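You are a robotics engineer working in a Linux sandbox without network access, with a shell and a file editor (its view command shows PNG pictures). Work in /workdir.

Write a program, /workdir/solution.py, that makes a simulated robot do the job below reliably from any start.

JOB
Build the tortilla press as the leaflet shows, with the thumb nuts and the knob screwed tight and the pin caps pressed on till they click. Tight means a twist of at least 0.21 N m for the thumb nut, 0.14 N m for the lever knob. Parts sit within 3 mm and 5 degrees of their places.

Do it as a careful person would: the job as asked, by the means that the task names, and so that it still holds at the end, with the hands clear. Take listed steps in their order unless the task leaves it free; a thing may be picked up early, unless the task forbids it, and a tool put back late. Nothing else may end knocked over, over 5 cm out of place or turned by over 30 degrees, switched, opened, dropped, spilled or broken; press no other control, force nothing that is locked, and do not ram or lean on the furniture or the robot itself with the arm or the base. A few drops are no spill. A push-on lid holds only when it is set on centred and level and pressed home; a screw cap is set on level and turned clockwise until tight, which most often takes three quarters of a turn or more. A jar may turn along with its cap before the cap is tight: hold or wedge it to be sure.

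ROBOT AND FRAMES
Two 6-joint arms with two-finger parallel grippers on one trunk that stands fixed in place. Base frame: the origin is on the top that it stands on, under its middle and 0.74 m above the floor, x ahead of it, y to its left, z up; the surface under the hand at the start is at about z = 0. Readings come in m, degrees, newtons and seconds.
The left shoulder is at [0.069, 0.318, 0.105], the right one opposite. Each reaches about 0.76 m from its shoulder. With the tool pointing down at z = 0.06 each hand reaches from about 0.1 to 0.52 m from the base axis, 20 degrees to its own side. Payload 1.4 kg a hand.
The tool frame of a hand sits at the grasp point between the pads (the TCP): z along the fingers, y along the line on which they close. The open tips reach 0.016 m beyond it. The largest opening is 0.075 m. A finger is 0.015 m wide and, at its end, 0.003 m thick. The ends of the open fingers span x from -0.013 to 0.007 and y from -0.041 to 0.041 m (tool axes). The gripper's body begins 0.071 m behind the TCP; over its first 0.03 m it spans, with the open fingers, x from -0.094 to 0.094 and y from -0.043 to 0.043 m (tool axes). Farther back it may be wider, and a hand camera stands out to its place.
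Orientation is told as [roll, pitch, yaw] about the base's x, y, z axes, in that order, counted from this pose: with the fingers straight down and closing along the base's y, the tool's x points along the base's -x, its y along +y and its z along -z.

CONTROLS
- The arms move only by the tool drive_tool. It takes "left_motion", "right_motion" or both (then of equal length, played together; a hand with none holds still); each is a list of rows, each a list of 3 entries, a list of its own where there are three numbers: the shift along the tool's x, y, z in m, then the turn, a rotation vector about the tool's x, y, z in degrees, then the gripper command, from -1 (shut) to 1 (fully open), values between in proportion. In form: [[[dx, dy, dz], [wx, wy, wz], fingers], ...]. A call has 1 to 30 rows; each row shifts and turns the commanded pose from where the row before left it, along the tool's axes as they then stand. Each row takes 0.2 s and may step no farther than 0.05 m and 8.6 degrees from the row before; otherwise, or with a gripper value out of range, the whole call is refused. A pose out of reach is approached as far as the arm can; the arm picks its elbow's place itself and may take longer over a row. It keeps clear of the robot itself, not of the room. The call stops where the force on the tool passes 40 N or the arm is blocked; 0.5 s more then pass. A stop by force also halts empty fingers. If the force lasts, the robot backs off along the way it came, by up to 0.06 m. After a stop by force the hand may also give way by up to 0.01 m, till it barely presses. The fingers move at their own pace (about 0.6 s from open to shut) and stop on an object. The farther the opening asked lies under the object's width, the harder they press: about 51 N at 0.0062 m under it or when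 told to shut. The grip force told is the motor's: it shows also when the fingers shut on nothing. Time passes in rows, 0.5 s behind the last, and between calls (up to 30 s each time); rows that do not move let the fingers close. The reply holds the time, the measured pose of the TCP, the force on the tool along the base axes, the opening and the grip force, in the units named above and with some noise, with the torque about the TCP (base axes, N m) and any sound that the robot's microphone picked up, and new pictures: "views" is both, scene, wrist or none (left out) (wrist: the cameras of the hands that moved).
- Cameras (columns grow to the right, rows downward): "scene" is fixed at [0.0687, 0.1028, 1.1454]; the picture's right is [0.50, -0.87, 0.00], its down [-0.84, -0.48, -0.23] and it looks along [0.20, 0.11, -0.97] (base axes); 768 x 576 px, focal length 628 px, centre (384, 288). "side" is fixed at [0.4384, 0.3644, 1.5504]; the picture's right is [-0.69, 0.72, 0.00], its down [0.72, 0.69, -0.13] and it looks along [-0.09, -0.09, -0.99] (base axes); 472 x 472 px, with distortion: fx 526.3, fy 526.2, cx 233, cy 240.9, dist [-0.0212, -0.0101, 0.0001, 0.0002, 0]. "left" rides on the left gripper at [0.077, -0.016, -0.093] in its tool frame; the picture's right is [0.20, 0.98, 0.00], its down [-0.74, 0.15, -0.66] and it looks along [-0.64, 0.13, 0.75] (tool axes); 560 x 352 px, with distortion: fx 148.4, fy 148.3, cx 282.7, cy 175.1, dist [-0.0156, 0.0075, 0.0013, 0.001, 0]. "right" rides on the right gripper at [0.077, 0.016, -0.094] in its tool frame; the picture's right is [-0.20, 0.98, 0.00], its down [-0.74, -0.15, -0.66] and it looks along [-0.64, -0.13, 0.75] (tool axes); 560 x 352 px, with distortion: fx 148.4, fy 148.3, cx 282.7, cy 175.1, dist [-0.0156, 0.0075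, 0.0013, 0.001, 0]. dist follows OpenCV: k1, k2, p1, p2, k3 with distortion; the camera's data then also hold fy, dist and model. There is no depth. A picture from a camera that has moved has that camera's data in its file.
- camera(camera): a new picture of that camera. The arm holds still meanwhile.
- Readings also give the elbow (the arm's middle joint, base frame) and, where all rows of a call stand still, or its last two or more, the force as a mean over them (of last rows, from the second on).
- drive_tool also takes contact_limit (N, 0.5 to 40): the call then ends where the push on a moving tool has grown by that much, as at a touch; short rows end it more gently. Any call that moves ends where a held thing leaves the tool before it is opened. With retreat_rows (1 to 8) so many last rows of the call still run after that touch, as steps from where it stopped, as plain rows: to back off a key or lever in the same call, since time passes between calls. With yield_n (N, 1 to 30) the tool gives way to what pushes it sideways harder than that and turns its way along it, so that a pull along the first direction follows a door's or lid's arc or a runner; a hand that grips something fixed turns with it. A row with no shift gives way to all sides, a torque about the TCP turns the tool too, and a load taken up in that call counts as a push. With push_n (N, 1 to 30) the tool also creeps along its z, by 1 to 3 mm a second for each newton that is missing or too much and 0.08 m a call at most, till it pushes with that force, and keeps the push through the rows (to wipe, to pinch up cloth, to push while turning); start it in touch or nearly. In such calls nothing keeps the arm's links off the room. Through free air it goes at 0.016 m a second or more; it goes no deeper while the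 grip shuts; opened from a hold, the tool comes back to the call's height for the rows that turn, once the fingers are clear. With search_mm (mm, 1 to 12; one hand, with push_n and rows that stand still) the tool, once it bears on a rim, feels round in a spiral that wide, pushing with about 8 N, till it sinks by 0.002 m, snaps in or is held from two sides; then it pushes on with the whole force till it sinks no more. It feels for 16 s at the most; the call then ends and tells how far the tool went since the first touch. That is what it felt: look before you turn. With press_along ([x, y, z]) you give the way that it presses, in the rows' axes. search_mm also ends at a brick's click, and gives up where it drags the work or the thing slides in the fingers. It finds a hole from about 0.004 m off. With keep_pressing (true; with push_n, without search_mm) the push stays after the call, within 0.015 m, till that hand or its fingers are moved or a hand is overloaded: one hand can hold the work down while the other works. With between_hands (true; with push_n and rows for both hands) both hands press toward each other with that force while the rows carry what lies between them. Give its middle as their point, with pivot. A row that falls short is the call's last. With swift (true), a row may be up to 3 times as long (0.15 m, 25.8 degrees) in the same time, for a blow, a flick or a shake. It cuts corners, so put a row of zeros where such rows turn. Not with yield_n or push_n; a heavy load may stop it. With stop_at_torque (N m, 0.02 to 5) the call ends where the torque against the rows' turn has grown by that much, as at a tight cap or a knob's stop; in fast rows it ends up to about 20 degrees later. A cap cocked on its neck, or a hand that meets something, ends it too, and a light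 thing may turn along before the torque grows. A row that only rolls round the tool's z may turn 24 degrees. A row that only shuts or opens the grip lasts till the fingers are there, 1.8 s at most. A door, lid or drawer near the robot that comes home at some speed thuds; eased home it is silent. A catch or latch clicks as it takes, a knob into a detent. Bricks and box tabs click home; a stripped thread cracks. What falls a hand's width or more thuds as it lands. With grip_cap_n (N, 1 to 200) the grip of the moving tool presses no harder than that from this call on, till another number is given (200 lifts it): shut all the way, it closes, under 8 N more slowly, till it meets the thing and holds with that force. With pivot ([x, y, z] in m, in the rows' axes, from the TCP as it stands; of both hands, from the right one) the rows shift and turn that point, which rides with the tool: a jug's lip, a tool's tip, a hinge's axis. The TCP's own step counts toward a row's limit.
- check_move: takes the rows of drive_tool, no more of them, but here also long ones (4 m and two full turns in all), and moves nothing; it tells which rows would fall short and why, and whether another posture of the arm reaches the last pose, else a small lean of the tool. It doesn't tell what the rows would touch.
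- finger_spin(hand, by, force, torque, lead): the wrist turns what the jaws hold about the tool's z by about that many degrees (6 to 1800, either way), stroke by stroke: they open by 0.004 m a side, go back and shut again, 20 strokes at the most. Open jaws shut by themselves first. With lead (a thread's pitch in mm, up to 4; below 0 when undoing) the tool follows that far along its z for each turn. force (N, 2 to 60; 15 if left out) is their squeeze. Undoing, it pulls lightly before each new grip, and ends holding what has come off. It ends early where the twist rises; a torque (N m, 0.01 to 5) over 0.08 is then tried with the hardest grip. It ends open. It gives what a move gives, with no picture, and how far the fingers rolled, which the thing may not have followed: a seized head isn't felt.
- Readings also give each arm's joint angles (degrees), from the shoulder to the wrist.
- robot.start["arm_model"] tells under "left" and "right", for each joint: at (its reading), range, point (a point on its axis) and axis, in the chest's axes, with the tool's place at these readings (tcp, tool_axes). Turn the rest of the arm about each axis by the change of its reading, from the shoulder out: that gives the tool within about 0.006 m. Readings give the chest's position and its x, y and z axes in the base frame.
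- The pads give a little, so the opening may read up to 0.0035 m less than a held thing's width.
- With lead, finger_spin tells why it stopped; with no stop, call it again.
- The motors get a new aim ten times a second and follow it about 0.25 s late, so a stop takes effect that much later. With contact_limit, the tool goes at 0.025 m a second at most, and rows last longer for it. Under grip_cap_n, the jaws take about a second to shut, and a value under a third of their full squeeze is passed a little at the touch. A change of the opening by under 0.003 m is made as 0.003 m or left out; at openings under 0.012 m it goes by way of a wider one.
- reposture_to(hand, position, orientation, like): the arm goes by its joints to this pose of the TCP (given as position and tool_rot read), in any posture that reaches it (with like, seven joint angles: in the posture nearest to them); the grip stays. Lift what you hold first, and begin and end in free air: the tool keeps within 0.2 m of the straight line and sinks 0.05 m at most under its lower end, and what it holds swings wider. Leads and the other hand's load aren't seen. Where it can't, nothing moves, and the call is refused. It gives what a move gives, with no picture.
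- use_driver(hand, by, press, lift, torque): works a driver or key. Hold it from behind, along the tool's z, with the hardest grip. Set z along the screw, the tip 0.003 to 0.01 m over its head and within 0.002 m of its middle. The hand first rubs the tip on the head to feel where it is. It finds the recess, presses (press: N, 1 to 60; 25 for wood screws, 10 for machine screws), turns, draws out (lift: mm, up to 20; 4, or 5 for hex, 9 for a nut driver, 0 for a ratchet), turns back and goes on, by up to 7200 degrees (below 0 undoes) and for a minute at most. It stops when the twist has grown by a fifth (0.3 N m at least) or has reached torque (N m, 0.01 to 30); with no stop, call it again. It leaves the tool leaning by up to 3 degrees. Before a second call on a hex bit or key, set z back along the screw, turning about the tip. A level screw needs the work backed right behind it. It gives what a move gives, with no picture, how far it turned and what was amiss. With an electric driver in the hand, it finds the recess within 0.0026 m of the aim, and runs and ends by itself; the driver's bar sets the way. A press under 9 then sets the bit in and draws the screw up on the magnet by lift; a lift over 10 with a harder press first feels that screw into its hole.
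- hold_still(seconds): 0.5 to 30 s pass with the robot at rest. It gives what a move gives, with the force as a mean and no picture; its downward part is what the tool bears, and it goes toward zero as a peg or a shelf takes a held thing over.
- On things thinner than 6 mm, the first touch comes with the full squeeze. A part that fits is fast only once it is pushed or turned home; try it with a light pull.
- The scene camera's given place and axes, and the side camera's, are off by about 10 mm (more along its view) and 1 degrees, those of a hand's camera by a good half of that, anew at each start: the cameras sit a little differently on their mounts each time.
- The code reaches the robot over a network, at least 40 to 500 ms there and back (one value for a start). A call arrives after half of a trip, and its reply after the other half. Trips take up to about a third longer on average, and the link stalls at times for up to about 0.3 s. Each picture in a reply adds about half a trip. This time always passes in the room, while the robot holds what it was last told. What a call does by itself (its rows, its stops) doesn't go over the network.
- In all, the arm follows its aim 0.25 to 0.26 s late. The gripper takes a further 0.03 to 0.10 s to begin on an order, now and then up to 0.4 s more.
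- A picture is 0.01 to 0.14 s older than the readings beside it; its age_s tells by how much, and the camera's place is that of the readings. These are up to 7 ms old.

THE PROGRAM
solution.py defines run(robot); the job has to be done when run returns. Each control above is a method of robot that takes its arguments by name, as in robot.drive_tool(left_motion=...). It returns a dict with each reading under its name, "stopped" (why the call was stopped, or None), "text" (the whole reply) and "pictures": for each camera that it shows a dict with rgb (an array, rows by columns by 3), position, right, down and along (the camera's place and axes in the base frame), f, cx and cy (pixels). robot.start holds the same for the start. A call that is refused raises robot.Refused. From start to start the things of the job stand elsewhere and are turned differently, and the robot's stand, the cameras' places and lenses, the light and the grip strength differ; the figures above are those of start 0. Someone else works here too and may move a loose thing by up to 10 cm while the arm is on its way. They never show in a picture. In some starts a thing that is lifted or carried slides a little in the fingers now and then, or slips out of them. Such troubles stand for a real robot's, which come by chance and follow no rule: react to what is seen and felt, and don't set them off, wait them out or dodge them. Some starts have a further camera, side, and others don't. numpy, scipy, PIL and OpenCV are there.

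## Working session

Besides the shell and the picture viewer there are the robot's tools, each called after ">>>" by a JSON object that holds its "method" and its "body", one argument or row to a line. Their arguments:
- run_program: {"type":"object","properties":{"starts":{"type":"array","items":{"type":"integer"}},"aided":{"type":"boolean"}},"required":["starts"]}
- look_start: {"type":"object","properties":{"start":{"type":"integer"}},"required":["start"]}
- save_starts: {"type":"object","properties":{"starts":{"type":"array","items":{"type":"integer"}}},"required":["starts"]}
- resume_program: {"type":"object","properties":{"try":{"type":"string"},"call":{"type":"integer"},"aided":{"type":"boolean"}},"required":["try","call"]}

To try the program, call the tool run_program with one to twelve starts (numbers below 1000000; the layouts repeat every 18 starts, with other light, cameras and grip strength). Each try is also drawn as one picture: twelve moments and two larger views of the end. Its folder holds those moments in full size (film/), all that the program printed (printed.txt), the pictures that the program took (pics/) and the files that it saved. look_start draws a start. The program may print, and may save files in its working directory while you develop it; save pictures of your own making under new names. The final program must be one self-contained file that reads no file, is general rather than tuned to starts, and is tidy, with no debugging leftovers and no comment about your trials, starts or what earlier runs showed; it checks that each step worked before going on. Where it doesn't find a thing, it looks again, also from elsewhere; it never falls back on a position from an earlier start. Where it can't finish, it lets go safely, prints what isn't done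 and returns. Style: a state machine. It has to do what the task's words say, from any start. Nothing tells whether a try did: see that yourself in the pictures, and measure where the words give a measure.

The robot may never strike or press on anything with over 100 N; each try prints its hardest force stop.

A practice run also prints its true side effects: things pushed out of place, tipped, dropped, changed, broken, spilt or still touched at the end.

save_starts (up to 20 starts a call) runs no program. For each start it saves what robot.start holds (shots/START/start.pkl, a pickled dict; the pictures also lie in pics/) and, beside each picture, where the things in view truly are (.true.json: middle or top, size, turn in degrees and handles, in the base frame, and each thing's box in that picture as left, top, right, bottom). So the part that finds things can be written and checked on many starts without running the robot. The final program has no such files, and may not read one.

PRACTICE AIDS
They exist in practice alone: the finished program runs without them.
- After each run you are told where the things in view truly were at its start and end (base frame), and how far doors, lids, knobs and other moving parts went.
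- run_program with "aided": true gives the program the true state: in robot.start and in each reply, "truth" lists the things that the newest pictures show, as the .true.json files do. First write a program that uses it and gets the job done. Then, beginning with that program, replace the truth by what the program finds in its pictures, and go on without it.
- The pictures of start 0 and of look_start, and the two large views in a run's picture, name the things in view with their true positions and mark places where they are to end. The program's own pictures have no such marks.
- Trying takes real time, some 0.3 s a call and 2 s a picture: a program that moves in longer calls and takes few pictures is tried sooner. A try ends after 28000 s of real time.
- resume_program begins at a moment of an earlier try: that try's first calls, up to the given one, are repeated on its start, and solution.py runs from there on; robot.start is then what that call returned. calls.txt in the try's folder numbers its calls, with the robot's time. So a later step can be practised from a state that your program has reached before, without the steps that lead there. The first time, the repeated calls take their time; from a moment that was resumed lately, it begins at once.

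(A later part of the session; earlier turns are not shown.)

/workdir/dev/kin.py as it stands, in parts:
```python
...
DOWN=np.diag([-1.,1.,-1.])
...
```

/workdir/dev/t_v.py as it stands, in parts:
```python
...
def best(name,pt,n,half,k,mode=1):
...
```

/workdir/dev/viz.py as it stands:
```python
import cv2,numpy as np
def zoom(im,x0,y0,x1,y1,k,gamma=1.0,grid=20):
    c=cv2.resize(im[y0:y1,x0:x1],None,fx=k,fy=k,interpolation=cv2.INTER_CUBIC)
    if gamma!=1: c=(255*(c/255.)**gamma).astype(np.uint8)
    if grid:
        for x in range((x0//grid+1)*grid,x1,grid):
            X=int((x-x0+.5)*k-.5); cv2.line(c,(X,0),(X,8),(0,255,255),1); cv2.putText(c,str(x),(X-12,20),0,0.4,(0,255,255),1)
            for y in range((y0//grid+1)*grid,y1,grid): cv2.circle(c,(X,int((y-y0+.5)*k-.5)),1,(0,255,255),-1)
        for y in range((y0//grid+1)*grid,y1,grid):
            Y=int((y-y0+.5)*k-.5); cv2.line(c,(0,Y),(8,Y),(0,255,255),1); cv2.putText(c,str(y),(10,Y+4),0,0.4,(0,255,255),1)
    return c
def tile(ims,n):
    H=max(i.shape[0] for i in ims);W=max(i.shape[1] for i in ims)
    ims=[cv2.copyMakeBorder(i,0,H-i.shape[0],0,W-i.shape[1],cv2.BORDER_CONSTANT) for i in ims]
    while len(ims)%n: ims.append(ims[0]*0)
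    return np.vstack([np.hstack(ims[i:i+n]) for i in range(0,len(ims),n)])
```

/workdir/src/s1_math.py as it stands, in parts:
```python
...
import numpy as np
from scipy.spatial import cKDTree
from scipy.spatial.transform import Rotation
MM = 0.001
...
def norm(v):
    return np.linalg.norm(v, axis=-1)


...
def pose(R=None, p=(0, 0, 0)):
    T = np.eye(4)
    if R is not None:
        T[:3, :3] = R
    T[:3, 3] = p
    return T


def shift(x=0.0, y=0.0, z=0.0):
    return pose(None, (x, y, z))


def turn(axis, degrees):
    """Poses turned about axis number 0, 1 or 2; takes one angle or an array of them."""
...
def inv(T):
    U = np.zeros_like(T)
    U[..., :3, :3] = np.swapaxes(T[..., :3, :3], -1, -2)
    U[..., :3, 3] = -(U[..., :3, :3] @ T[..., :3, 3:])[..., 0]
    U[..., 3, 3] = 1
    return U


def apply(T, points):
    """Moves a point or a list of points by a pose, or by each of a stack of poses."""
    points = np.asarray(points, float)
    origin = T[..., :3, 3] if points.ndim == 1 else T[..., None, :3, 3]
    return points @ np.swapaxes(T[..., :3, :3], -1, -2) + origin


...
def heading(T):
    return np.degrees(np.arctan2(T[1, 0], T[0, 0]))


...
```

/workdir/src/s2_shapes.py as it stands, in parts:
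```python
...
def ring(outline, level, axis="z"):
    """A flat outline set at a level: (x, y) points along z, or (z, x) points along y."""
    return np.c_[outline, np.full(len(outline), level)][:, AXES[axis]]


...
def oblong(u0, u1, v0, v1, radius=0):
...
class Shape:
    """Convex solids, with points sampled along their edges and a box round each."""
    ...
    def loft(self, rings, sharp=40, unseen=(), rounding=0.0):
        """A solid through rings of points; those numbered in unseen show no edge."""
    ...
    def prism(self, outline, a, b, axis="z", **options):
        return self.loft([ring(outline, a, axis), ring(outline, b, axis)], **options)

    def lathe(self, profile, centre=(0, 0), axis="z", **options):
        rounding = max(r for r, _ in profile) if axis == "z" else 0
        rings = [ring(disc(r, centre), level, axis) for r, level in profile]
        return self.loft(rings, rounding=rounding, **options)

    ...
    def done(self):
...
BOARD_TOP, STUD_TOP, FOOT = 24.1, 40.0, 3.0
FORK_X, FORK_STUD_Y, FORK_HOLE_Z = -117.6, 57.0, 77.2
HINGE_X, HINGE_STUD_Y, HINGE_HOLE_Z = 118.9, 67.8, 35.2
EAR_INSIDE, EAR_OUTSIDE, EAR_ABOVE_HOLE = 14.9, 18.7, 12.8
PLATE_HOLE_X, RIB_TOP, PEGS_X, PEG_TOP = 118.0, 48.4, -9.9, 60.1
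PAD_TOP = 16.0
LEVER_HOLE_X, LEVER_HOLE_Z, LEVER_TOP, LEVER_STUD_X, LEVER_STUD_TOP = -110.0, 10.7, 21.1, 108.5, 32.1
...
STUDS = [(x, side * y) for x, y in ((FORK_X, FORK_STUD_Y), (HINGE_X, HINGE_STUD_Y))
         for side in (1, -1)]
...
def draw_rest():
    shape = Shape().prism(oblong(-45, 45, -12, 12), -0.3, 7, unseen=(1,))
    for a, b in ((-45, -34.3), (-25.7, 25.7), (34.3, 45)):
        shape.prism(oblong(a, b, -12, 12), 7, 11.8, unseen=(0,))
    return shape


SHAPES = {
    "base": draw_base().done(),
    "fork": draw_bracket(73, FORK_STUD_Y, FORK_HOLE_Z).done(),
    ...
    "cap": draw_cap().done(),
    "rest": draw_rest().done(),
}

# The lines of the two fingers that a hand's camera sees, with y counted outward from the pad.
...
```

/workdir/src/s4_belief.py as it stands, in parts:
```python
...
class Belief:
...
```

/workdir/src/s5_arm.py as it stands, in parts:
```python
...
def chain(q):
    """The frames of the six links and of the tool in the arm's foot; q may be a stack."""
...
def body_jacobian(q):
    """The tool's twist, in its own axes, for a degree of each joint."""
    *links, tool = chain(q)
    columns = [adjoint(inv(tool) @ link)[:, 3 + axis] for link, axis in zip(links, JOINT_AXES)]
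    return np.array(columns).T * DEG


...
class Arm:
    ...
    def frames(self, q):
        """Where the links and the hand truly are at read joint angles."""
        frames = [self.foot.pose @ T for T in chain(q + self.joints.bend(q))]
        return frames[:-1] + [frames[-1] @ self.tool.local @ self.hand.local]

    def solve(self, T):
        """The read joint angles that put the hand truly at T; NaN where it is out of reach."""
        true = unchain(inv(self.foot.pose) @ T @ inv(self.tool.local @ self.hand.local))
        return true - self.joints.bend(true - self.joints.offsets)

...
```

```bash
cd /workdir/dev; export OMP_NUM_THREADS=1 OPENBLAS_NUM_THREADS=1; sed -i 's/^O=pickle.load(open(.cams2.pkl.,.rb.))/O=[o for o in pickle.load(open("cams2.pkl","rb")) if o["s"]==4]/' t_lf.py; python t_lf.py; grep -l leaflet ../shots/*/pics/*.true.json | wc -l; python - <<'E'
import json,glob
for s in range(18):
    for f in sorted(glob.glob(f'/workdir/shots/{s}/pics/*.true.json')):
        d=json.load(open(f))
        L=d if isinstance(d,list) else next(v for v in d.values() if isinstance(v,list))
        for t in L:
            if isinstance(t,dict) and 'leaflet' in t.get('name',''): print(s,f[-20:],t)
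E
```

```text
{4: {'name': 'tortilla press leaflet', 'centre': [0.625, 0.03, 0.133], 'size': [0.42, 0.193, 0.265], 'yaw': -89.0, 'tilt': 0, 'foot_top_z': [0.0, 0.265]}}
0
```

View /workdir/tmp/a.png

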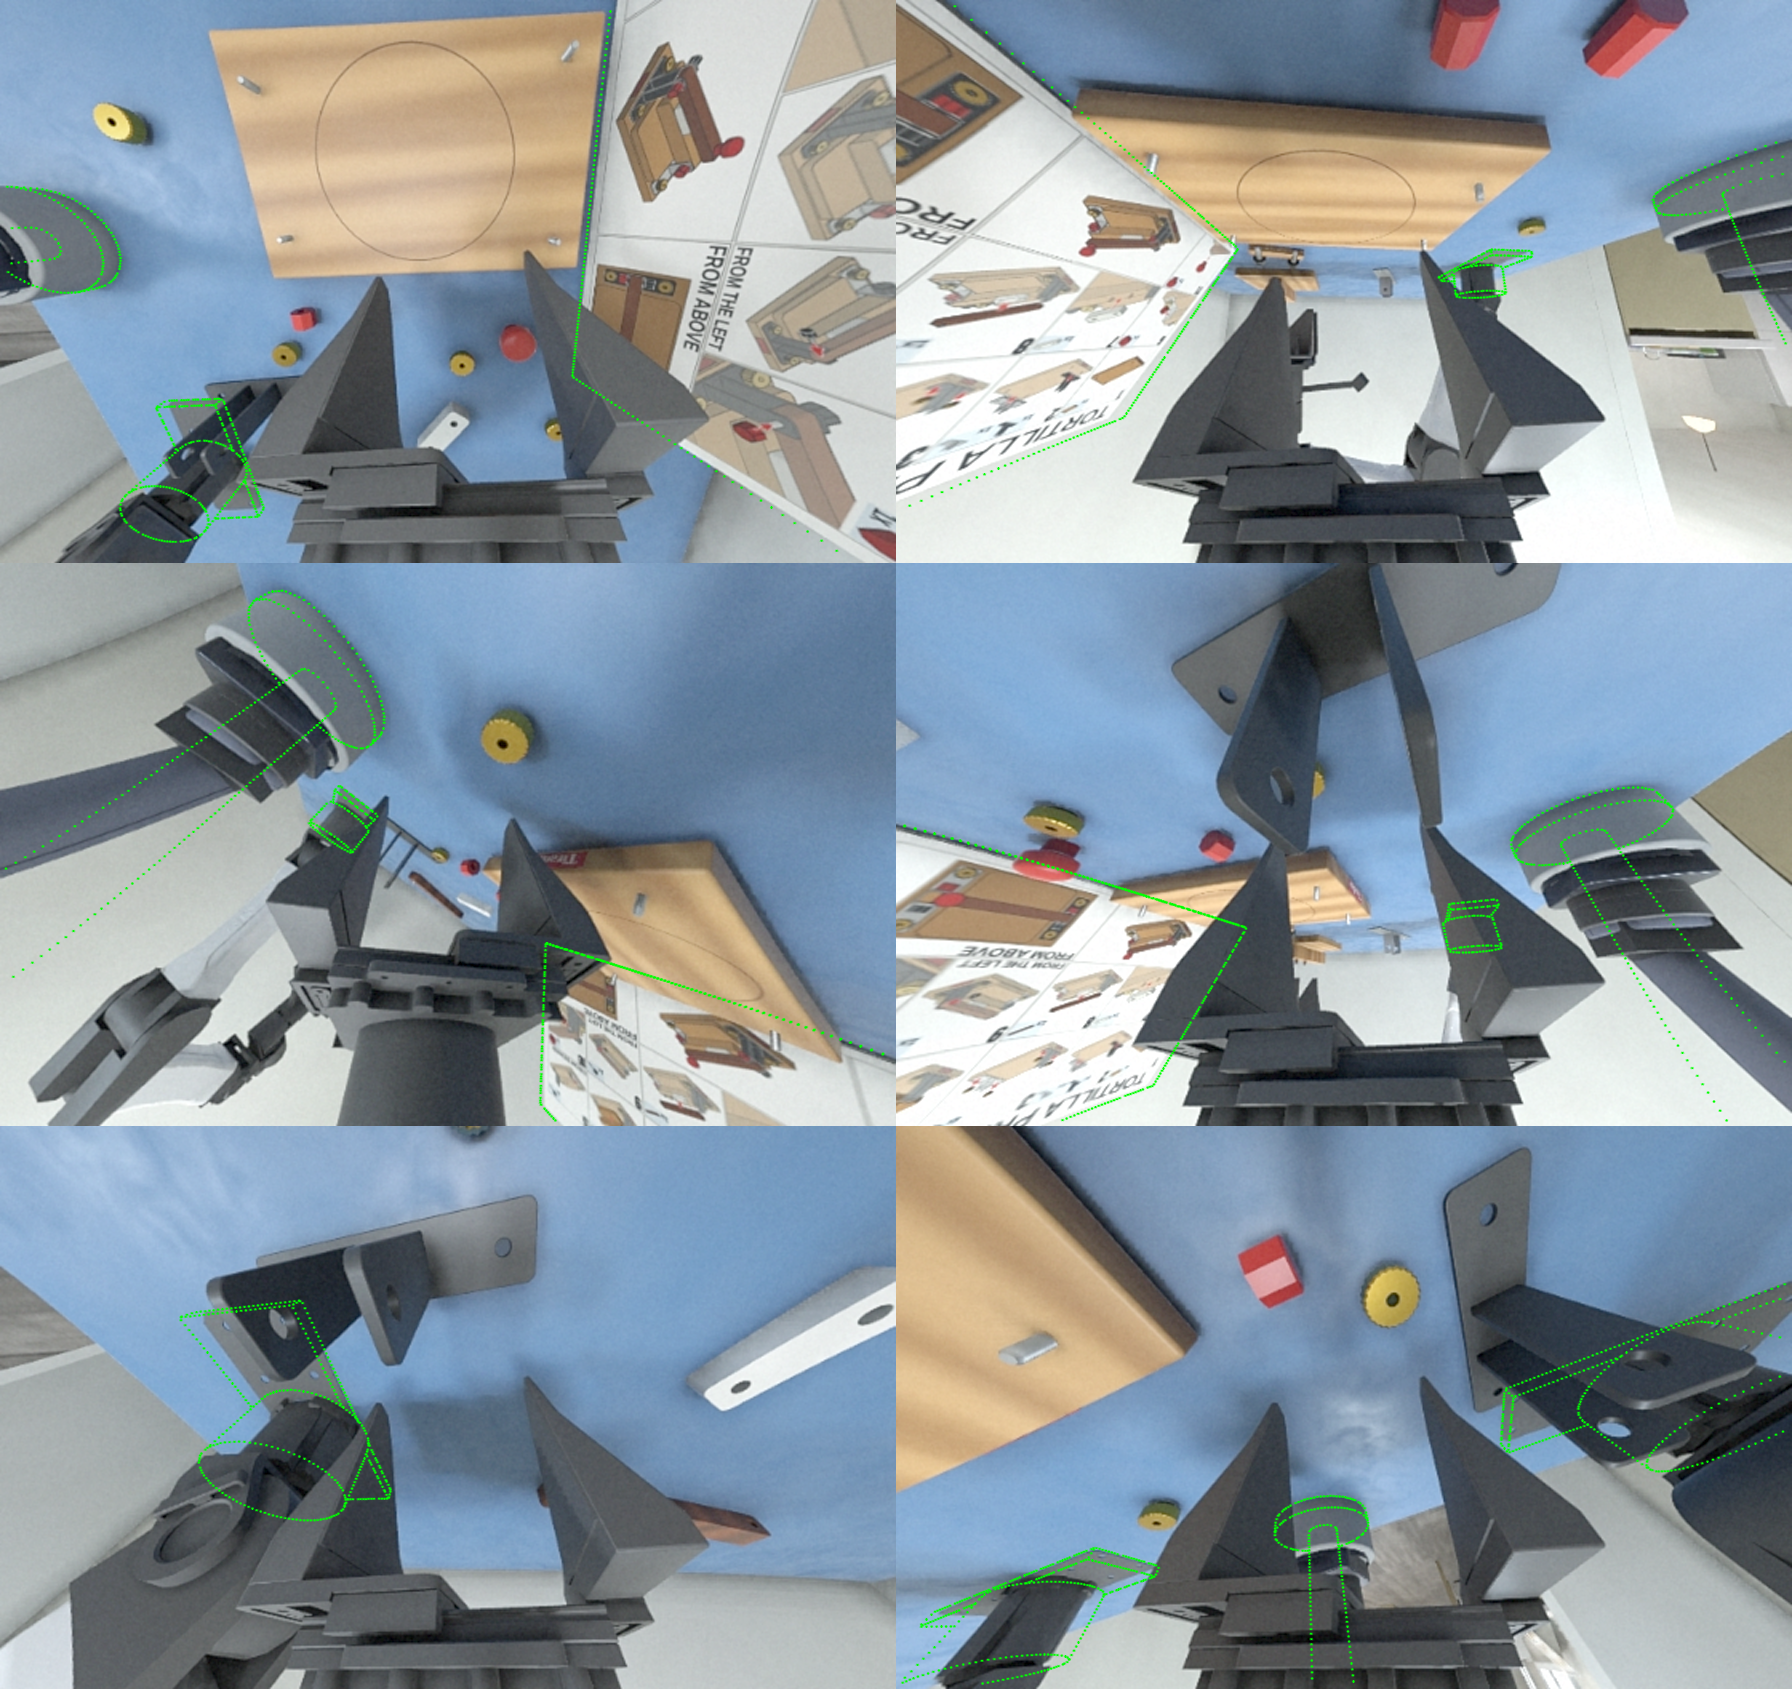

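```bash
cd /workdir; python - <<'E'
import json,glob,pickle
for s in range(18):
    T={}
    for f in sorted(glob.glob(f'/workdir/shots/{s}/pics/*.true.json')):
        d=json.load(open(f))
        if s==0 and 'scene' in f: print({k:(v if not isinstance(v,list) else v[:1]) for k,v in d.items()})
        L=next(v for v in d.values() if isinstance(v,list))
        for t in L: T[(t['name'],tuple(t['centre']))]=t
    print(s,len(T),[ (t['name'][:9],t['yaw']) for t in T.values() if t['name'] in('pin cap','pivot pin')],[(t['name'],t['size']) for t in T.values() if s==0])
E
cat dev/t_map.py | head -30
```

```text
{'time_s': 0.0, 'things': [{'name': 'press base', 'centre': [0.37, 0.25, 0.021], 'size': [0.19, 0.29, 0.041], 'yaw': -91.0, 'tilt': 0, 'foot_top_z': [0.0, 0.041], 'box': [310, 179, 470, 353]}]}
0 16 [('pivot pin', 58.0), ('pivot pin', 58.0), ('pin cap', -25.0), ('pin cap', -25.0)] [('press base', [0.19, 0.29, 0.041]), ('hinge bracket', [0.168, 0.036, 0.049]), ('lever bracket', [0.146, 0.036, 0.091]), ('pressing plate', [0.18, 0.222, 0.062]), ('pivot pin', [0.022, 0.022, 0.07]), ('wear pad', [0.08, 0.028, 0.017]), ('press lever', [0.028, 0.247, 0.033]), ('pivot pin', [0.022, 0.022, 0.07]), ('thumb nut', [0.028, 0.028, 0.015]), ('thumb nut', [0.028, 0.028, 0.015]), ('thumb nut', [0.028, 0.028, 0.015]), ('thumb nut', [0.028, 0.028, 0.015]), ('pin cap', [0.022, 0.022, 0.018]), ('pin cap', [0.022, 0.022, 0.018]), ('lever knob', [0.036, 0.036, 0.034]), ('pin rest', [0.024, 0.09, 0.013])]
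1 16 [('pivot pin', 45.0), ('pivot pin', 45.0), ('pin cap', -3.0), ('pin cap', -25.0)] []
2 16 [('pivot pin', 42.0), ('pivot pin', 42.0), ('pin cap', -3.0), ('pin cap', -16.0)] []
3 16 [('pivot pin', 62.0), ('pivot pin', 62.0), ('pin cap', -55.0), ('pin cap', -48.0)] []
4 16 [('pivot pin', 21.0), ('pivot pin', 21.0), ('pin cap', -30.0), ('pin cap', -23.0)] []
5 16 [('pivot pin', 31.0), ('pivot pin', 31.0), ('pin cap', -21.0), ('pin cap', 4.0)] []
6 16 [('pivot pin', 30.0), ('pivot pin', 30.0), ('pin cap', -31.0), ('pin cap', -35.0)] []
7 16 [('pivot pin', 40.0), ('pivot pin', 40.0), ('pin cap', -38.0), ('pin cap', -31.0)] []
8 16 [('pivot pin', 37.0), ('pivot pin', 37.0), ('pin cap', -43.0), ('pin cap', -10.0)] []
9 16 [('pivot pin', 11.0), ('pivot pin', 11.0), ('pin cap', -11.0), ('pin cap', -18.0)] []
10 16 [('pivot pin', 25.0), ('pivot pin', 25.0), ('pin cap', -37.0), ('pin cap', -14.0)] []
11 16 [('pivot pin', 26.0), ('pivot pin', 26.0), ('pin cap', -62.0), ('pin cap', -62.0)] []
12 16 [('pivot pin', 16.0), ('pivot pin', 16.0), ('pin cap', -43.0), ('pin cap', -15.0)] []
13 16 [('pivot pin', 50.0), ('pivot pin', 50.0), ('pin cap', -24.0), ('pin cap', -42.0)] []
14 16 [('pivot pin', 41.0), ('pivot pin', 41.0), ('pin cap', -36.0), ('pin cap', 2.0)] []
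15 16 [('pivot pin', 44.0), ('pivot pin', 44.0), ('pin cap', -49.0), ('pin cap', -53.0)] []
16 16 [('pivot pin', 18.0), ('pivot pin', 18.0), ('pin cap', -36.0), ('pin cap', -14.0)] []
17 16 [('pivot pin', 25.0), ('pivot pin', 25.0), ('pin cap', -20.0), ('pin cap', -40.0)] []
from lib0 import *
import glob
ims=[]
for s in range(18):
    T={}
    for f in glob.glob(f'../shots/{s}/pics/*.true.json'):
        d=json.load(open(f)); d=d if isinstance(d,list) else d.get('things',d)
        for t in d: T[t['name'],tuple(t['centre'])]=t
    im=np.full((300,560,3),255,np.uint8); px=lambda P:np.c_[280-P[:,1]*340,270-P[:,0]*340].astype(np.int32)
    for y in (0.3,-0.3): c=px(np.array([[0.06,y]]))[0]; cv2.circle(im,c,20,(0,0,0),1); cv2.circle(im,c,int(.45*340),(200,200,200),1)
    cv2.circle(im,(280,270),17,(0,0,0),-1)
    for t in T.values():
        if 'leaflet' in t['name']:
            P=apply(pose(rz(t['yaw']),t['centre']),np.c_[oblong(-.5,.5,-.5,.5)*t['size'][:2],np.zeros(4)]); cv2.polylines(im,[px(P)],True,(150,150,150)); continue
        k,U=truth_pose(t); col=dict(base=(220,170,90),plate=(200,140,60),hinge=(150,150,150),fork=(0,0,0),lever=(120,50,30),pad=(0,200,200),nut=(200,200,0),knob=(255,0,0),cap=(255,0,200),pin=(0,0,255),rest=(0,200,0))[k]
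        for V in SH[k].clouds: cv2.fillConvexPoly(im,cv2.convexHull(px(apply(U,V))),col)
    cv2.putText(im,f'{s} n={len(T)}',(5,20),0,0.6,(0,0,0),2); ims.append(cv2.copyMakeBorder(im,1,1,1,1,0))
cv2.imwrite('../tmp/a.png',tile(ims,3)[...,::-1])
```

```bash
cd /workdir/src; python - <<'E'
s=open('s2_shapes.py').read()
s=s.replace('''SHAPES = {
''','''def draw_leaflet():
    """Its origin lies in the middle of the lower edge; it leans back along x."""
    board = [apply(turn(1, 27), ring(oblong(0, 3, -210, 210), level)) for level in (0, 297)]
    shape = Shape(4).loft(board)
    shape.boxes = [(apply(turn(1, 27), (20 * MM, 0, z * MM)), np.array([20, 210, 5]) * MM, 0)
                   for z in range(5, 297, 10)]
    return shape


SHAPES = {
''').replace('''    "rest": draw_rest().done(),
''','''    "rest": draw_rest().done(),
    "leaflet": draw_leaflet().done(),
''')
open('s2_shapes.py','w').write(s)
E
grep -n "boxes" *.py
```

```text
s2_shapes.py:38:        self.samples, self.solids, self.boxes, self.hulls = [], [], [], []
s2_shapes.py:71:        self.boxes.append((middle, (high - low) / 2, rounding * MM))
s2_shapes.py:211:    shape.boxes = [(apply(turn(1, 27), (20 * MM, 0, z * MM)), np.array([20, 210, 5]) * MM, 0)
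```

```bash
cd /workdir/src; python - <<'E'
s=open('s2_shapes.py').read()
a=s.index('def draw_leaflet'); b=s.index('SHAPES = {')
s=s[:a]+'''def draw_leaflet():
    return Shape(4).prism(oblong(0, 3, -210, 210), 0, 297)


def draw_stand():
    """The robot's fixed parts in the base frame."""
    shape = Shape(20).lathe([(52, 0), (52, 115)]).lathe([(25, 115), (25, 400)], (-8, 0))
    shape.prism(oblong(-120, 20, -60, 60), 400, 700)
    for y in (-300, 300):
        shape.prism(oblong(22, 98, y - 102, y + 102, 8), 0, 8, rounding=8)
        shape.lathe([(45, 8), (45, 110)], (60, y))
    return shape


'''+s[b:]
s=s.replace('''    "leaflet": draw_leaflet().done(),
}
''','''    "leaflet": draw_leaflet().done(),
}
STAND = draw_stand().done()
''')
open('s2_shapes.py','w').write(s)
E
cat > s6_space.py <<'E'
# ---------------------------------------------------------------------------------------------
# Keeping clear of things
# ---------------------------------------------------------------------------------------------

SIGHT = 0.04
ROOMY = 0.015
JOINT_PACE = np.array([1.6, 1.6, 1.3, 1, 1, 1])
LINK_BALL_COUNT = sum(map(len, LINK_BALLS.values()))


def shape_distance(shape, points):
    """How far points, given in a shape's frame, lie outside its boxes."""
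    nearest = np.full(len(points), np.inf)
    for middle, half, rounding in shape.boxes:
        x, y, z = (np.abs(points - middle) - half + (rounding, rounding, 0)).T
        flat = np.hypot(np.maximum(x, 0), np.maximum(y, 0)) + np.minimum(np.maximum(x, y), 0) - rounding
        outside = np.hypot(np.maximum(flat, 0), np.maximum(z, 0))
        nearest = np.minimum(nearest, outside + np.minimum(np.maximum(flat, z), 0))
    return nearest


def shape_clearance(shape, T, centres, radii):
    """The gap between a shape at T and each of a stack of ball sets, up to SIGHT."""
    gaps = np.full(len(centres), SIGHT)
    local = apply(inv(T), centres)
    beyond = np.abs(local - shape.middle) - (shape.high - shape.low) / 2
    sets, balls = np.nonzero(np.maximum(np.maximum(beyond[..., 0], beyond[..., 1]), beyond[..., 2])
                             < radii + SIGHT)
    np.minimum.at(gaps, sets, shape_distance(shape, local[sets, balls]) - radii[balls])
    return gaps


class Space:
    """What one arm has to keep clear of.

    solids: (shape, pose) pairs. load: the (shape, pose in the hand) of what is carried.
    other: the other arm's balls.
    """

    def __init__(self, arm, opening, solids, other=None, load=None):
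        self.arm, self.opening, self.other, self.load = arm, opening, other, load
        self.solids = solids + [(STAND, np.eye(4))]
        self.skeleton = np.vstack([apply(T, shape.skeleton) for shape, T in self.solids])

    def clearance(self, qs):
        parts = np.array_split(qs, 1 + len(qs) // 250)
        return np.concatenate([self.some_clearance(part) for part in parts if len(part)] + [[]])

    def some_clearance(self, qs):
        centres, radii = self.arm.balls(qs, self.opening)
        gaps = np.full(len(qs), SIGHT)
        if self.load:
            shape, seat = self.load
            held = self.arm.frames(qs)[-1] @ seat
            centres = np.concatenate([centres, apply(held, shape.skeleton)], 1)
            radii = np.r_[radii, np.zeros(len(shape.skeleton))]
            offsets = self.skeleton - apply(held, shape.middle)[:, None]
            sets, points = np.nonzero((offsets ** 2).sum(-1) < (shape.radius + SIGHT) ** 2)
            local = np.einsum("ni,nij->nj", offsets[sets, points], held[sets, :3, :3]) + shape.middle
            np.minimum.at(gaps, sets, shape_distance(shape, local))
        gaps = np.minimum(gaps, (centres[..., 2] - radii).min(1))
        low, high = centres.min((0, 1)) - 0.1, centres.max((0, 1)) + 0.1
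        for shape, T in self.solids:
            middle = apply(T, shape.middle)
            if norm(middle - np.clip(middle, low, high)) < shape.radius:
                first = 2 if shape is STAND else 0
                gaps = np.minimum(gaps, shape_clearance(shape, T, centres[:, first:], radii[first:]))
        far_balls = slice(LINK_BALL_COUNT, None)
        for i in range(4):
            own = norm(centres[:, far_balls] - centres[:, i:i + 1]) - radii[far_balls] - radii[i]
            gaps = np.minimum(gaps, own.min(1))
        if self.other:
            gaps = np.minimum(gaps, ball_clearance(centres, radii, *self.other))
        return gaps

    def rate(self, poses, ways, distances):
        """A cost for standing at each of poses and leaving it along its way; inf if impossible."""
        stops = np.repeat(poses[:, None], len(distances), 1)
        stops[..., :3, 3] += np.asarray(ways).reshape(-1, 1, 3) * np.array(distances)[:, None]
        qs = self.arm.solve(stops)
        slack = self.arm.slack(qs).min(1)
        slack[np.nan_to_num(np.abs(np.diff(qs, axis=1)).max((1, 2))) > 30] = -99
        costs = np.full(len(poses), np.inf)
        good = np.flatnonzero(slack > 1.5)
        gaps = self.clearance(qs[good].reshape(-1, 6)).reshape(len(good), len(distances))
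        cramped = 3 * (1 - np.minimum(gaps[:, 1:].min(1) / 0.008, 1)) ** 2
        strained = 2 * (1 - np.minimum(slack[good] / 10, 1)) ** 2
        costs[good] = np.where(gaps.min(1) > 0.3 * MM, cramped + strained, np.inf)
        return costs

    def raised(self, q, height):
        """Joint angles near q with the hand about that much higher."""
        for _ in range(3):
            tool = chain(q)[-1]
            J = body_jacobian(q) * np.r_[1, 1, 1, 0.05, 0.05, 0.05][:, None]
            J[:, (q > self.arm.high - 3) | (q < self.arm.low + 3)] = 0
            step = np.linalg.solve(J.T @ J + 2e-7 * np.eye(6), J.T @ np.r_[tool[2, :3] * height / 3, 0, 0, 0])
            q = np.clip(q + step, self.arm.low + 2, self.arm.high - 2)
        return q

    def route(self, start, goal):
        """A list of joint angles from start to goal through free air, or None."""
        ends = np.array([start, goal])
        end_gaps = self.clearance(ends) - 0.5 * MM
        end_points = self.arm.frames(ends)[-1][:, :3, 3]

        def passable(qs, margin):
            points = self.arm.frames(qs)[-1][:, :3, 3]
            needed = (end_gaps + 0.12 * norm(points[:, None] - end_points)).min(1)
            return self.clearance(qs) >= np.minimum(needed, margin)

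        line = start + np.outer((0, 0.15, 0.35, 0.5, 0.65, 0.85, 1), goal - start)
        nodes = [self.raised(q, height) for q in line for height in (0.025, 0.055, 0.09, 0.14, 0.2)]
        random = np.random.default_rng(0)
        for margin, extra in ((ROOMY, 0), (ROOMY / 2, 60), (ROOMY / 3, 200)):
            scattered = np.array(nodes)[random.integers(len(nodes), size=extra)]
            scattered = scattered + random.normal(0, 1, (extra, 6)) * (12, 12, 12, 18, 18, 25)
            vias = np.vstack([nodes, scattered[self.arm.slack(scattered) > 2]])
            path = self.search(np.vstack([ends, vias[passable(vias, margin)]]),
                               lambda qs: passable(qs, margin).all())
            if path is not None:
                return path
        return None

    def search(self, nodes, passable):
        """The shortest passable way from the first node to the second; edges are tried lazily."""
        heights = self.arm.frames(nodes)[-1][:, 2, 3]
        lengths = norm((nodes[:, None] - nodes) * JOINT_PACE)
        costs = lengths ** 1.1 * (1 + (8 if self.load else 1) * np.maximum.outer(heights, heights)) + 15
        tried = np.zeros(costs.shape, bool)
        for _ in range(150):
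            before = dijkstra(costs, indices=0, return_predecessors=True)[1]
            if before[1] < 0:
                return None
            order = [1]
            while order[0] != 0:
                order.insert(0, before[order[0]])
            for a, b in zip(order, order[1:]):
                if not tried[a, b]:
                    tried[a, b] = tried[b, a] = True
                    if not passable(np.linspace(nodes[a], nodes[b], int(lengths[a, b] / 2) + 3)):
                        costs[a, b] = costs[b, a] = 0
                        break
            else:
                return nodes[order]
        return None


def ball_clearance(centres, radii, others, other_radii):
    """The gap between each of a stack of ball sets and one further set, up to SIGHT."""
    gaps = np.full(len(centres), SIGHT)
    low = (others - other_radii[:, None]).min(0) - SIGHT
    high = (others + other_radii[:, None]).max(0) + SIGHT
    sets, balls = np.nonzero(norm(centres - np.clip(centres, low, high)) < radii)
    if len(sets):
        between_balls = cdist(centres[sets, balls], others) - other_radii
        np.minimum.at(gaps, sets, between_balls.min(1) - radii[balls])
    return gaps


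E
cat > s7_grips.py <<'E'
# ---------------------------------------------------------------------------------------------
# How each kind of part is gripped, lies and goes into its place
# ---------------------------------------------------------------------------------------------

Grip = namedtuple("Grip", "pose cost")
Handling = namedtuple("Handling", "width grips turns seat_turns way travel lying")


def pinch(point, leans, depth, yaw=0, cost=0.0, best_lean=0):
    """Grips that close along y turned by yaw, with point (mm) that far beyond the TCP."""
    return [Grip(shift(*np.array(point) * MM) @ turn(2, yaw) @ turn(1, lean) @ DOWN @ shift(z=-depth * MM),
                 cost + ((lean - best_lean) / 45) ** 2) for lean in leans]


def both_ways(point, leans, depth, yaw=0, **options):
    return pinch(point, leans, depth, yaw, **options) + pinch(point, leans, depth, yaw + 180, **options)


LEANS = range(-60, 46, 15)
FINE_LEANS = range(-36, 37, 9)
ONCE, TWICE, ALL_ROUND = turn(2, [0]), turn(2, [0, 180]), turn(2, np.arange(0, 360, 15))
EIGHT_FLATS, ANY_ROLL = turn(1, np.arange(0, 360, 45)), turn(1, np.arange(0, 360, 15))
HANDLING = {
    "fork": Handling(0.0374, pinch((0, 0, 74), LEANS, 2) + pinch((0, 0, 55), (-90, -75, -60), 2),
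                     TWICE, TWICE, Z, 0.022, shift()),
    "hinge": Handling(0.0374, pinch((0, 0, 32), LEANS, 2), TWICE, TWICE, Z, 0.022, shift()),
    "plate": Handling(0.028, both_ways((7.5, 0, 33), LEANS, 3), ONCE, ONCE, Z, 0.03, shift()),
    "lever": Handling(0.028, [grip for x in (0, -30, 30, -60, 60, -85)
                              for grip in both_ways((x, 0, 12), LEANS, 8, cost=(x / 50) ** 2)],
                      ONCE, ONCE, Z, 0.03, shift()),
    "pad": Handling(0.028, pinch((0, 0, 10.5), FINE_LEANS, 10), TWICE, TWICE, Z, 0.018, shift()),
    "nut": Handling(0.027, pinch((0, 0, 10), FINE_LEANS, 10.5), ALL_ROUND, ALL_ROUND, Z, 0.02, shift()),
    "knob": Handling(0.035, pinch((0, 0, 22), LEANS, 6), ALL_ROUND, ALL_ROUND, Z, 0.016, shift()),
    "pin": Handling(0.0214, both_ways((0, 10.5, 0), FINE_LEANS, 10.5, yaw=90),
                    EIGHT_FLATS, ANY_ROLL, Y, 0.058, shift(z=0.0106)),
    "cap": Handling(0.0219, both_ways((0, -11, 0), FINE_LEANS, 10.5, yaw=90),
                    EIGHT_FLATS, ANY_ROLL, -Y, 0.02, shift(z=0.0109)),
}

HINGE_AXIS = shift(HINGE_X * MM, 0, (BOARD_TOP + HINGE_HOLE_Z) * MM)
FORK_AXIS = shift(FORK_X * MM, 0, (BOARD_TOP + FORK_HOLE_Z) * MM)
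PLATE_SEAT = shift((HINGE_X - PLATE_HOLE_X) * MM, 0, BOARD_TOP * MM)
PAD_SEAT = PLATE_SEAT @ shift(PEGS_X * MM, 0, RIB_TOP * MM)
LEVER_SEAT = shift((FORK_X - LEVER_HOLE_X) * MM, 0, (BOARD_TOP + RIB_TOP + PAD_TOP) * MM)

# The leaflet's steps: the kind of part and its place on the base.
LEAFLET = [
    ("fork", shift(FORK_X * MM, 0, BOARD_TOP * MM)),
    ("hinge", shift(HINGE_X * MM, 0, BOARD_TOP * MM)),
    *(("nut", shift(x * MM, y * MM, (BOARD_TOP + FOOT) * MM)) for x, y in STUDS),
    ("plate", PLATE_SEAT),
    ("pin", HINGE_AXIS @ shift(y=EAR_OUTSIDE * MM)),
    ("cap", HINGE_AXIS @ shift(y=-EAR_OUTSIDE * MM)),
    ("pad", PAD_SEAT),
    ("lever", LEVER_SEAT),
    ("pin", FORK_AXIS @ shift(y=EAR_OUTSIDE * MM)),
    ("cap", FORK_AXIS @ shift(y=-EAR_OUTSIDE * MM)),
    ("knob", LEVER_SEAT @ shift(LEVER_STUD_X * MM, 0, LEVER_TOP * MM)),
]


def rate_grips(space, kind, T, turns, way, travel):
    """For each grip on a part at T, the cheapest hand pose and its cost."""
    grips = np.array([grip.pose for grip in HANDLING[kind].grips])
    poses = (T @ turns)[None] @ grips[:, None]
    costs = space.rate(poses.reshape(-1, 4, 4), way, (0, 0.004, travel / 2, travel)).reshape(poses.shape[:2])
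    costs += 0.3 * (np.nan_to_num(space.arm.solve(poses)[..., 5]) / 90) ** 2
    rows = np.arange(len(grips))
    return poses[rows, costs.argmin(1)], costs.min(1)


E
sed -i 's/^from scipy.spatial import cKDTree/from scipy.sparse.csgraph import dijkstra\nfrom scipy.spatial import cKDTree\nfrom scipy.spatial.distance import cdist/' s1_math.py
cd ../dev; cat > lib.py <<'E'
import os,pickle,json,sys,time,glob
os.environ['OMP_NUM_THREADS']='1'
exec(compile(''.join(open(f).read() for f in sorted(glob.glob('/workdir/src/s*.py'))),'/workdir/tmp/all.py','exec'))
open('/workdir/tmp/all.py','w').write(''.join(open(f).read() for f in sorted(glob.glob('/workdir/src/s*.py'))))
from viz import *
np.set_printoptions(precision=4,suppress=True,linewidth=170)
exec(open('/workdir/dev/truth.py').read())
def load_start(s): return pickle.load(open(f'/workdir/shots/{s}/start.pkl','rb'))
def load_truth(s):
    T={}
    for f in sorted(glob.glob(f'/workdir/shots/{s}/pics/*.true.json')):
        for t in json.load(open(f))['things']: T[t['name'],tuple(t['centre'])]=t
    return [truth_pose(t) for t in T.values()]
E
cat > truth.py <<'E'
TRUTH_KINDS={'press base':('base',90),'hinge bracket':('hinge',90),'lever bracket':('fork',90),'pressing plate':('plate',90),'press lever':('lever',90),'wear pad':('pad',0),'thumb nut':('nut',0),'lever knob':('knob',0),'pin cap':('cap',29),'pivot pin':('pin',-34),'pin rest':('rest',90),'tortilla press leaflet':('leaflet',90)}
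def truth_pose(t):
    key,dy=TRUTH_KINDS[t['name']]; c=np.array(t['centre'],float); R=turn(2,t['yaw']+dy)
    if key=='leaflet': return key,shift(c[0],c[1])@R@shift(-0.0965)@turn(1,27)
    p=c-R[:3,:3]@SHAPES[key].middle; p[2]={'pin':0.0106,'cap':0.0109}.get(key,0)
    return key,pose(R[:3,:3],p)
E
cat > t_feas.py <<'E'
from lib import *
for s in range(18):
    st=load_start(s); B=Belief(); arms={n:Arm(B,n,st) for n in SIDES}; TH=load_truth(s)
    base=next(T for k,T in TH if k=='base')
    TH.append(('leaflet',shift(base[0,3]+0.17,base[1,3]*0.5)@turn(1,27)))
    free=list(range(len(TH))); out=[]; t0=time.time()
    for kind,seat in LEAFLET:
        H=HANDLING[kind]; best=(np.inf,None); can={}
        for i in free:
            if TH[i][0]!=kind: continue
            for n,arm in arms.items():
                sp=Space(arm,H.width+0.012,[(SHAPES[k],T) for j,(k,T) in enumerate(TH) if j!=i])
                _,a=rate_grips(sp,kind,TH[i][1],H.turns,Z,0.03)
                sp.opening=H.width+0.006
                _,b=rate_grips(sp,kind,base@seat,H.seat_turns,base[:3,:3]@H.way,H.travel)
                c=a+b+[g.cost for g in H.grips]; can[i,n]=(a.min(),b.min())
                if c.min()<best[0] or best[1] is None: best=(c.min(),i,n)
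        i=best[1]
        if np.isfinite(best[0]): out.append(f'{kind}:{best[2][0]}{best[0]:.1f}')
        else: out.append(f'{kind}:**pick'+''.join(n[0] for n in arms if np.isfinite(can[i,n][0]))+'/put'+''.join(n[0] for n in arms if np.isfinite(can[i,n][1])))
        TH[i]=(kind,base@seat); free.remove(i)
    print(s,base[:2,3].round(2),' '.join(out),round(time.time()-t0,1))
E
export OMP_NUM_THREADS=1 OPENBLAS_NUM_THREADS=1; python t_feas.py
```

```text
0 [0.37 0.25] fork:**pickr/putl hinge:l0.2 nut:l0.0 nut:l0.0 nut:l0.0 nut:l0.1 plate:**pickl/putl pin:l0.5 cap:l0.3 pad:l0.1 lever:l1.5 pin:l0.4 cap:l0.2 knob:l0.1 2.1
1 [ 0.37 -0.25] fork:r0.1 hinge:r0.1 nut:r0.0 nut:r0.0 nut:r0.1 nut:r0.1 plate:**picklr/putr pin:r0.3 cap:r0.3 pad:r1.0 lever:**pickr/putr pin:r0.2 cap:r0.2 knob:r0.1 1.7
2 [0.38 0.16] fork:l0.2 hinge:**pickl/putl nut:l0.1 nut:l0.0 nut:l0.0 nut:r0.8 plate:l0.1 pin:l0.6 cap:l0.2 pad:**pickr/putl lever:l0.2 pin:l0.6 cap:l0.3 knob:**pickr/putlr 1.7
3 [0.35 0.16] fork:l0.7 hinge:l0.3 nut:l0.1 nut:l0.0 nut:l0.0 nut:r0.8 plate:**pickl/putl pin:l0.7 cap:l0.3 pad:l0.3 lever:r1.8 pin:l0.8 cap:r0.6 knob:l0.4 1.7
4 [0.36 0.06] fork:r0.3 hinge:l0.1 nut:r0.0 nut:l0.0 nut:l0.0 nut:r0.2 plate:l1.1 pin:l0.7 cap:l0.1 pad:r0.3 lever:**pickr/putlr pin:l1.2 cap:l0.2 knob:l0.4 2.0
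5 [ 0.32 -0.  ] fork:r0.1 hinge:l0.2 nut:r0.0 nut:l0.0 nut:l0.0 nut:r0.8 plate:**pickl/putlr pin:l1.2 cap:r1.1 pad:**pickr/putlr lever:r0.7 pin:l0.9 cap:l0.7 knob:r0.5 2.3
6 [ 0.36 -0.04] fork:r0.1 hinge:r0.1 nut:r0.0 nut:l0.0 nut:l0.2 nut:r0.2 plate:**pickl/putr pin:l1.1 cap:r0.9 pad:r0.2 lever:**pickr/putlr pin:l0.9 cap:r0.8 knob:r0.4 1.6
7 [0.36 0.14] fork:l0.2 hinge:l0.2 nut:l0.1 nut:l0.0 nut:l0.0 nut:l0.2 plate:**pickl/putl pin:l0.6 cap:l0.2 pad:l0.7 lever:r2.9 pin:l0.8 cap:l0.1 knob:l0.4 1.7
8 [0.35 0.26] fork:l0.2 hinge:l0.3 nut:l0.0 nut:l0.0 nut:l0.0 nut:l0.0 plate:**pickl/putl pin:l0.4 cap:l0.3 pad:**pickr/putl lever:**pick/putl pin:l0.3 cap:l0.2 knob:l0.1 1.6
9 [0.33 0.1 ] fork:l0.3 hinge:l0.2 nut:r0.1 nut:l0.0 nut:l0.1 nut:r0.2 plate:l0.9 pin:l0.6 cap:l0.1 pad:l0.5 lever:r1.3 pin:l1.0 cap:l0.1 knob:r1.0 1.9
10 [ 0.37 -0.06] fork:r0.2 hinge:r0.1 nut:r0.0 nut:l0.0 nut:l0.2 nut:r0.0 plate:**pickl/putr pin:l1.2 cap:r0.7 pad:r0.1 lever:r0.2 pin:l1.0 cap:r0.8 knob:r0.4 1.9
11 [0.36 0.16] fork:l1.1 hinge:l0.2 nut:l0.1 nut:l0.0 nut:l0.0 nut:l0.4 plate:l0.6 pin:l0.5 cap:l0.3 pad:l0.3 lever:r1.7 pin:l0.6 cap:l0.2 knob:l0.1 2.2
12 [ 0.34 -0.04] fork:r0.3 hinge:l0.7 nut:r0.0 nut:l0.1 nut:r0.2 nut:r0.1 plate:**pickl/putr pin:l1.3 cap:r1.0 pad:r0.1 lever:r4.1 pin:l1.1 cap:r0.9 knob:l0.4 2.2
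13 [0.31 0.04] fork:r0.2 hinge:l0.3 nut:r0.0 nut:l0.0 nut:l0.3 nut:**pick/putlr plate:l0.1 pin:l1.1 cap:l0.1 pad:r0.1 lever:r0.5 pin:l0.9 cap:r0.7 knob:r0.4 2.0
14 [0.37 0.24] fork:l0.1 hinge:l0.3 nut:l0.1 nut:l0.0 nut:l0.1 nut:l0.1 plate:l0.3 pin:l0.4 cap:l0.3 pad:l0.1 lever:**pickr/putl pin:l0.3 cap:l0.2 knob:l0.1 2.0
15 [ 0.3  -0.02] fork:r0.4 hinge:**pick/putlr nut:r0.0 nut:l0.0 nut:l0.0 nut:r0.2 plate:l0.4 pin:l1.1 cap:r0.9 pad:r0.1 lever:r0.3 pin:l0.9 cap:r0.7 knob:r0.2 2.0
16 [ 0.36 -0.07] fork:r0.3 hinge:r0.2 nut:r0.0 nut:l0.0 nut:l0.5 nut:r0.5 plate:**pickl/putr pin:l1.3 cap:r0.8 pad:r0.2 lever:r1.5 pin:l1.1 cap:r0.8 knob:r0.4 1.7
17 [0.36 0.24] fork:l0.2 hinge:l0.1 nut:l0.0 nut:l0.0 nut:l0.1 nut:l0.2 plate:**pickl/putl pin:l0.4 cap:l0.3 pad:l0.1 lever:l1.5 pin:l0.2 cap:l0.2 knob:l0.4 1.7
```

```bash
cd /workdir/dev; export OMP_NUM_THREADS=1 OPENBLAS_NUM_THREADS=1; python t_map.py; python - <<'E'
from lib import *
for s,kinds in ((8,['lever']),(13,['nut','base','rest']),(15,['hinge'])):
    for k,T in load_truth(s):
        if k in kinds: print(s,k,T[:3,3],heading(T))
E
```

```text
8 lever [ 0.608 -0.11   0.   ] 122.0
13 base [0.311 0.042 0.   ] 6.000000000000001
13 nut [0.205 0.195 0.   ] 153.0
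13 nut [0.509 0.155 0.   ] 55.0
13 nut [ 0.118 -0.195  0.   ] -166.0
13 nut [ 0.407 -0.22   0.   ] -107.0
13 rest [0.408 0.225 0.   ] 17.000000000000004
15 hinge [0.177 0.325 0.   ] -26.999999999999996
```

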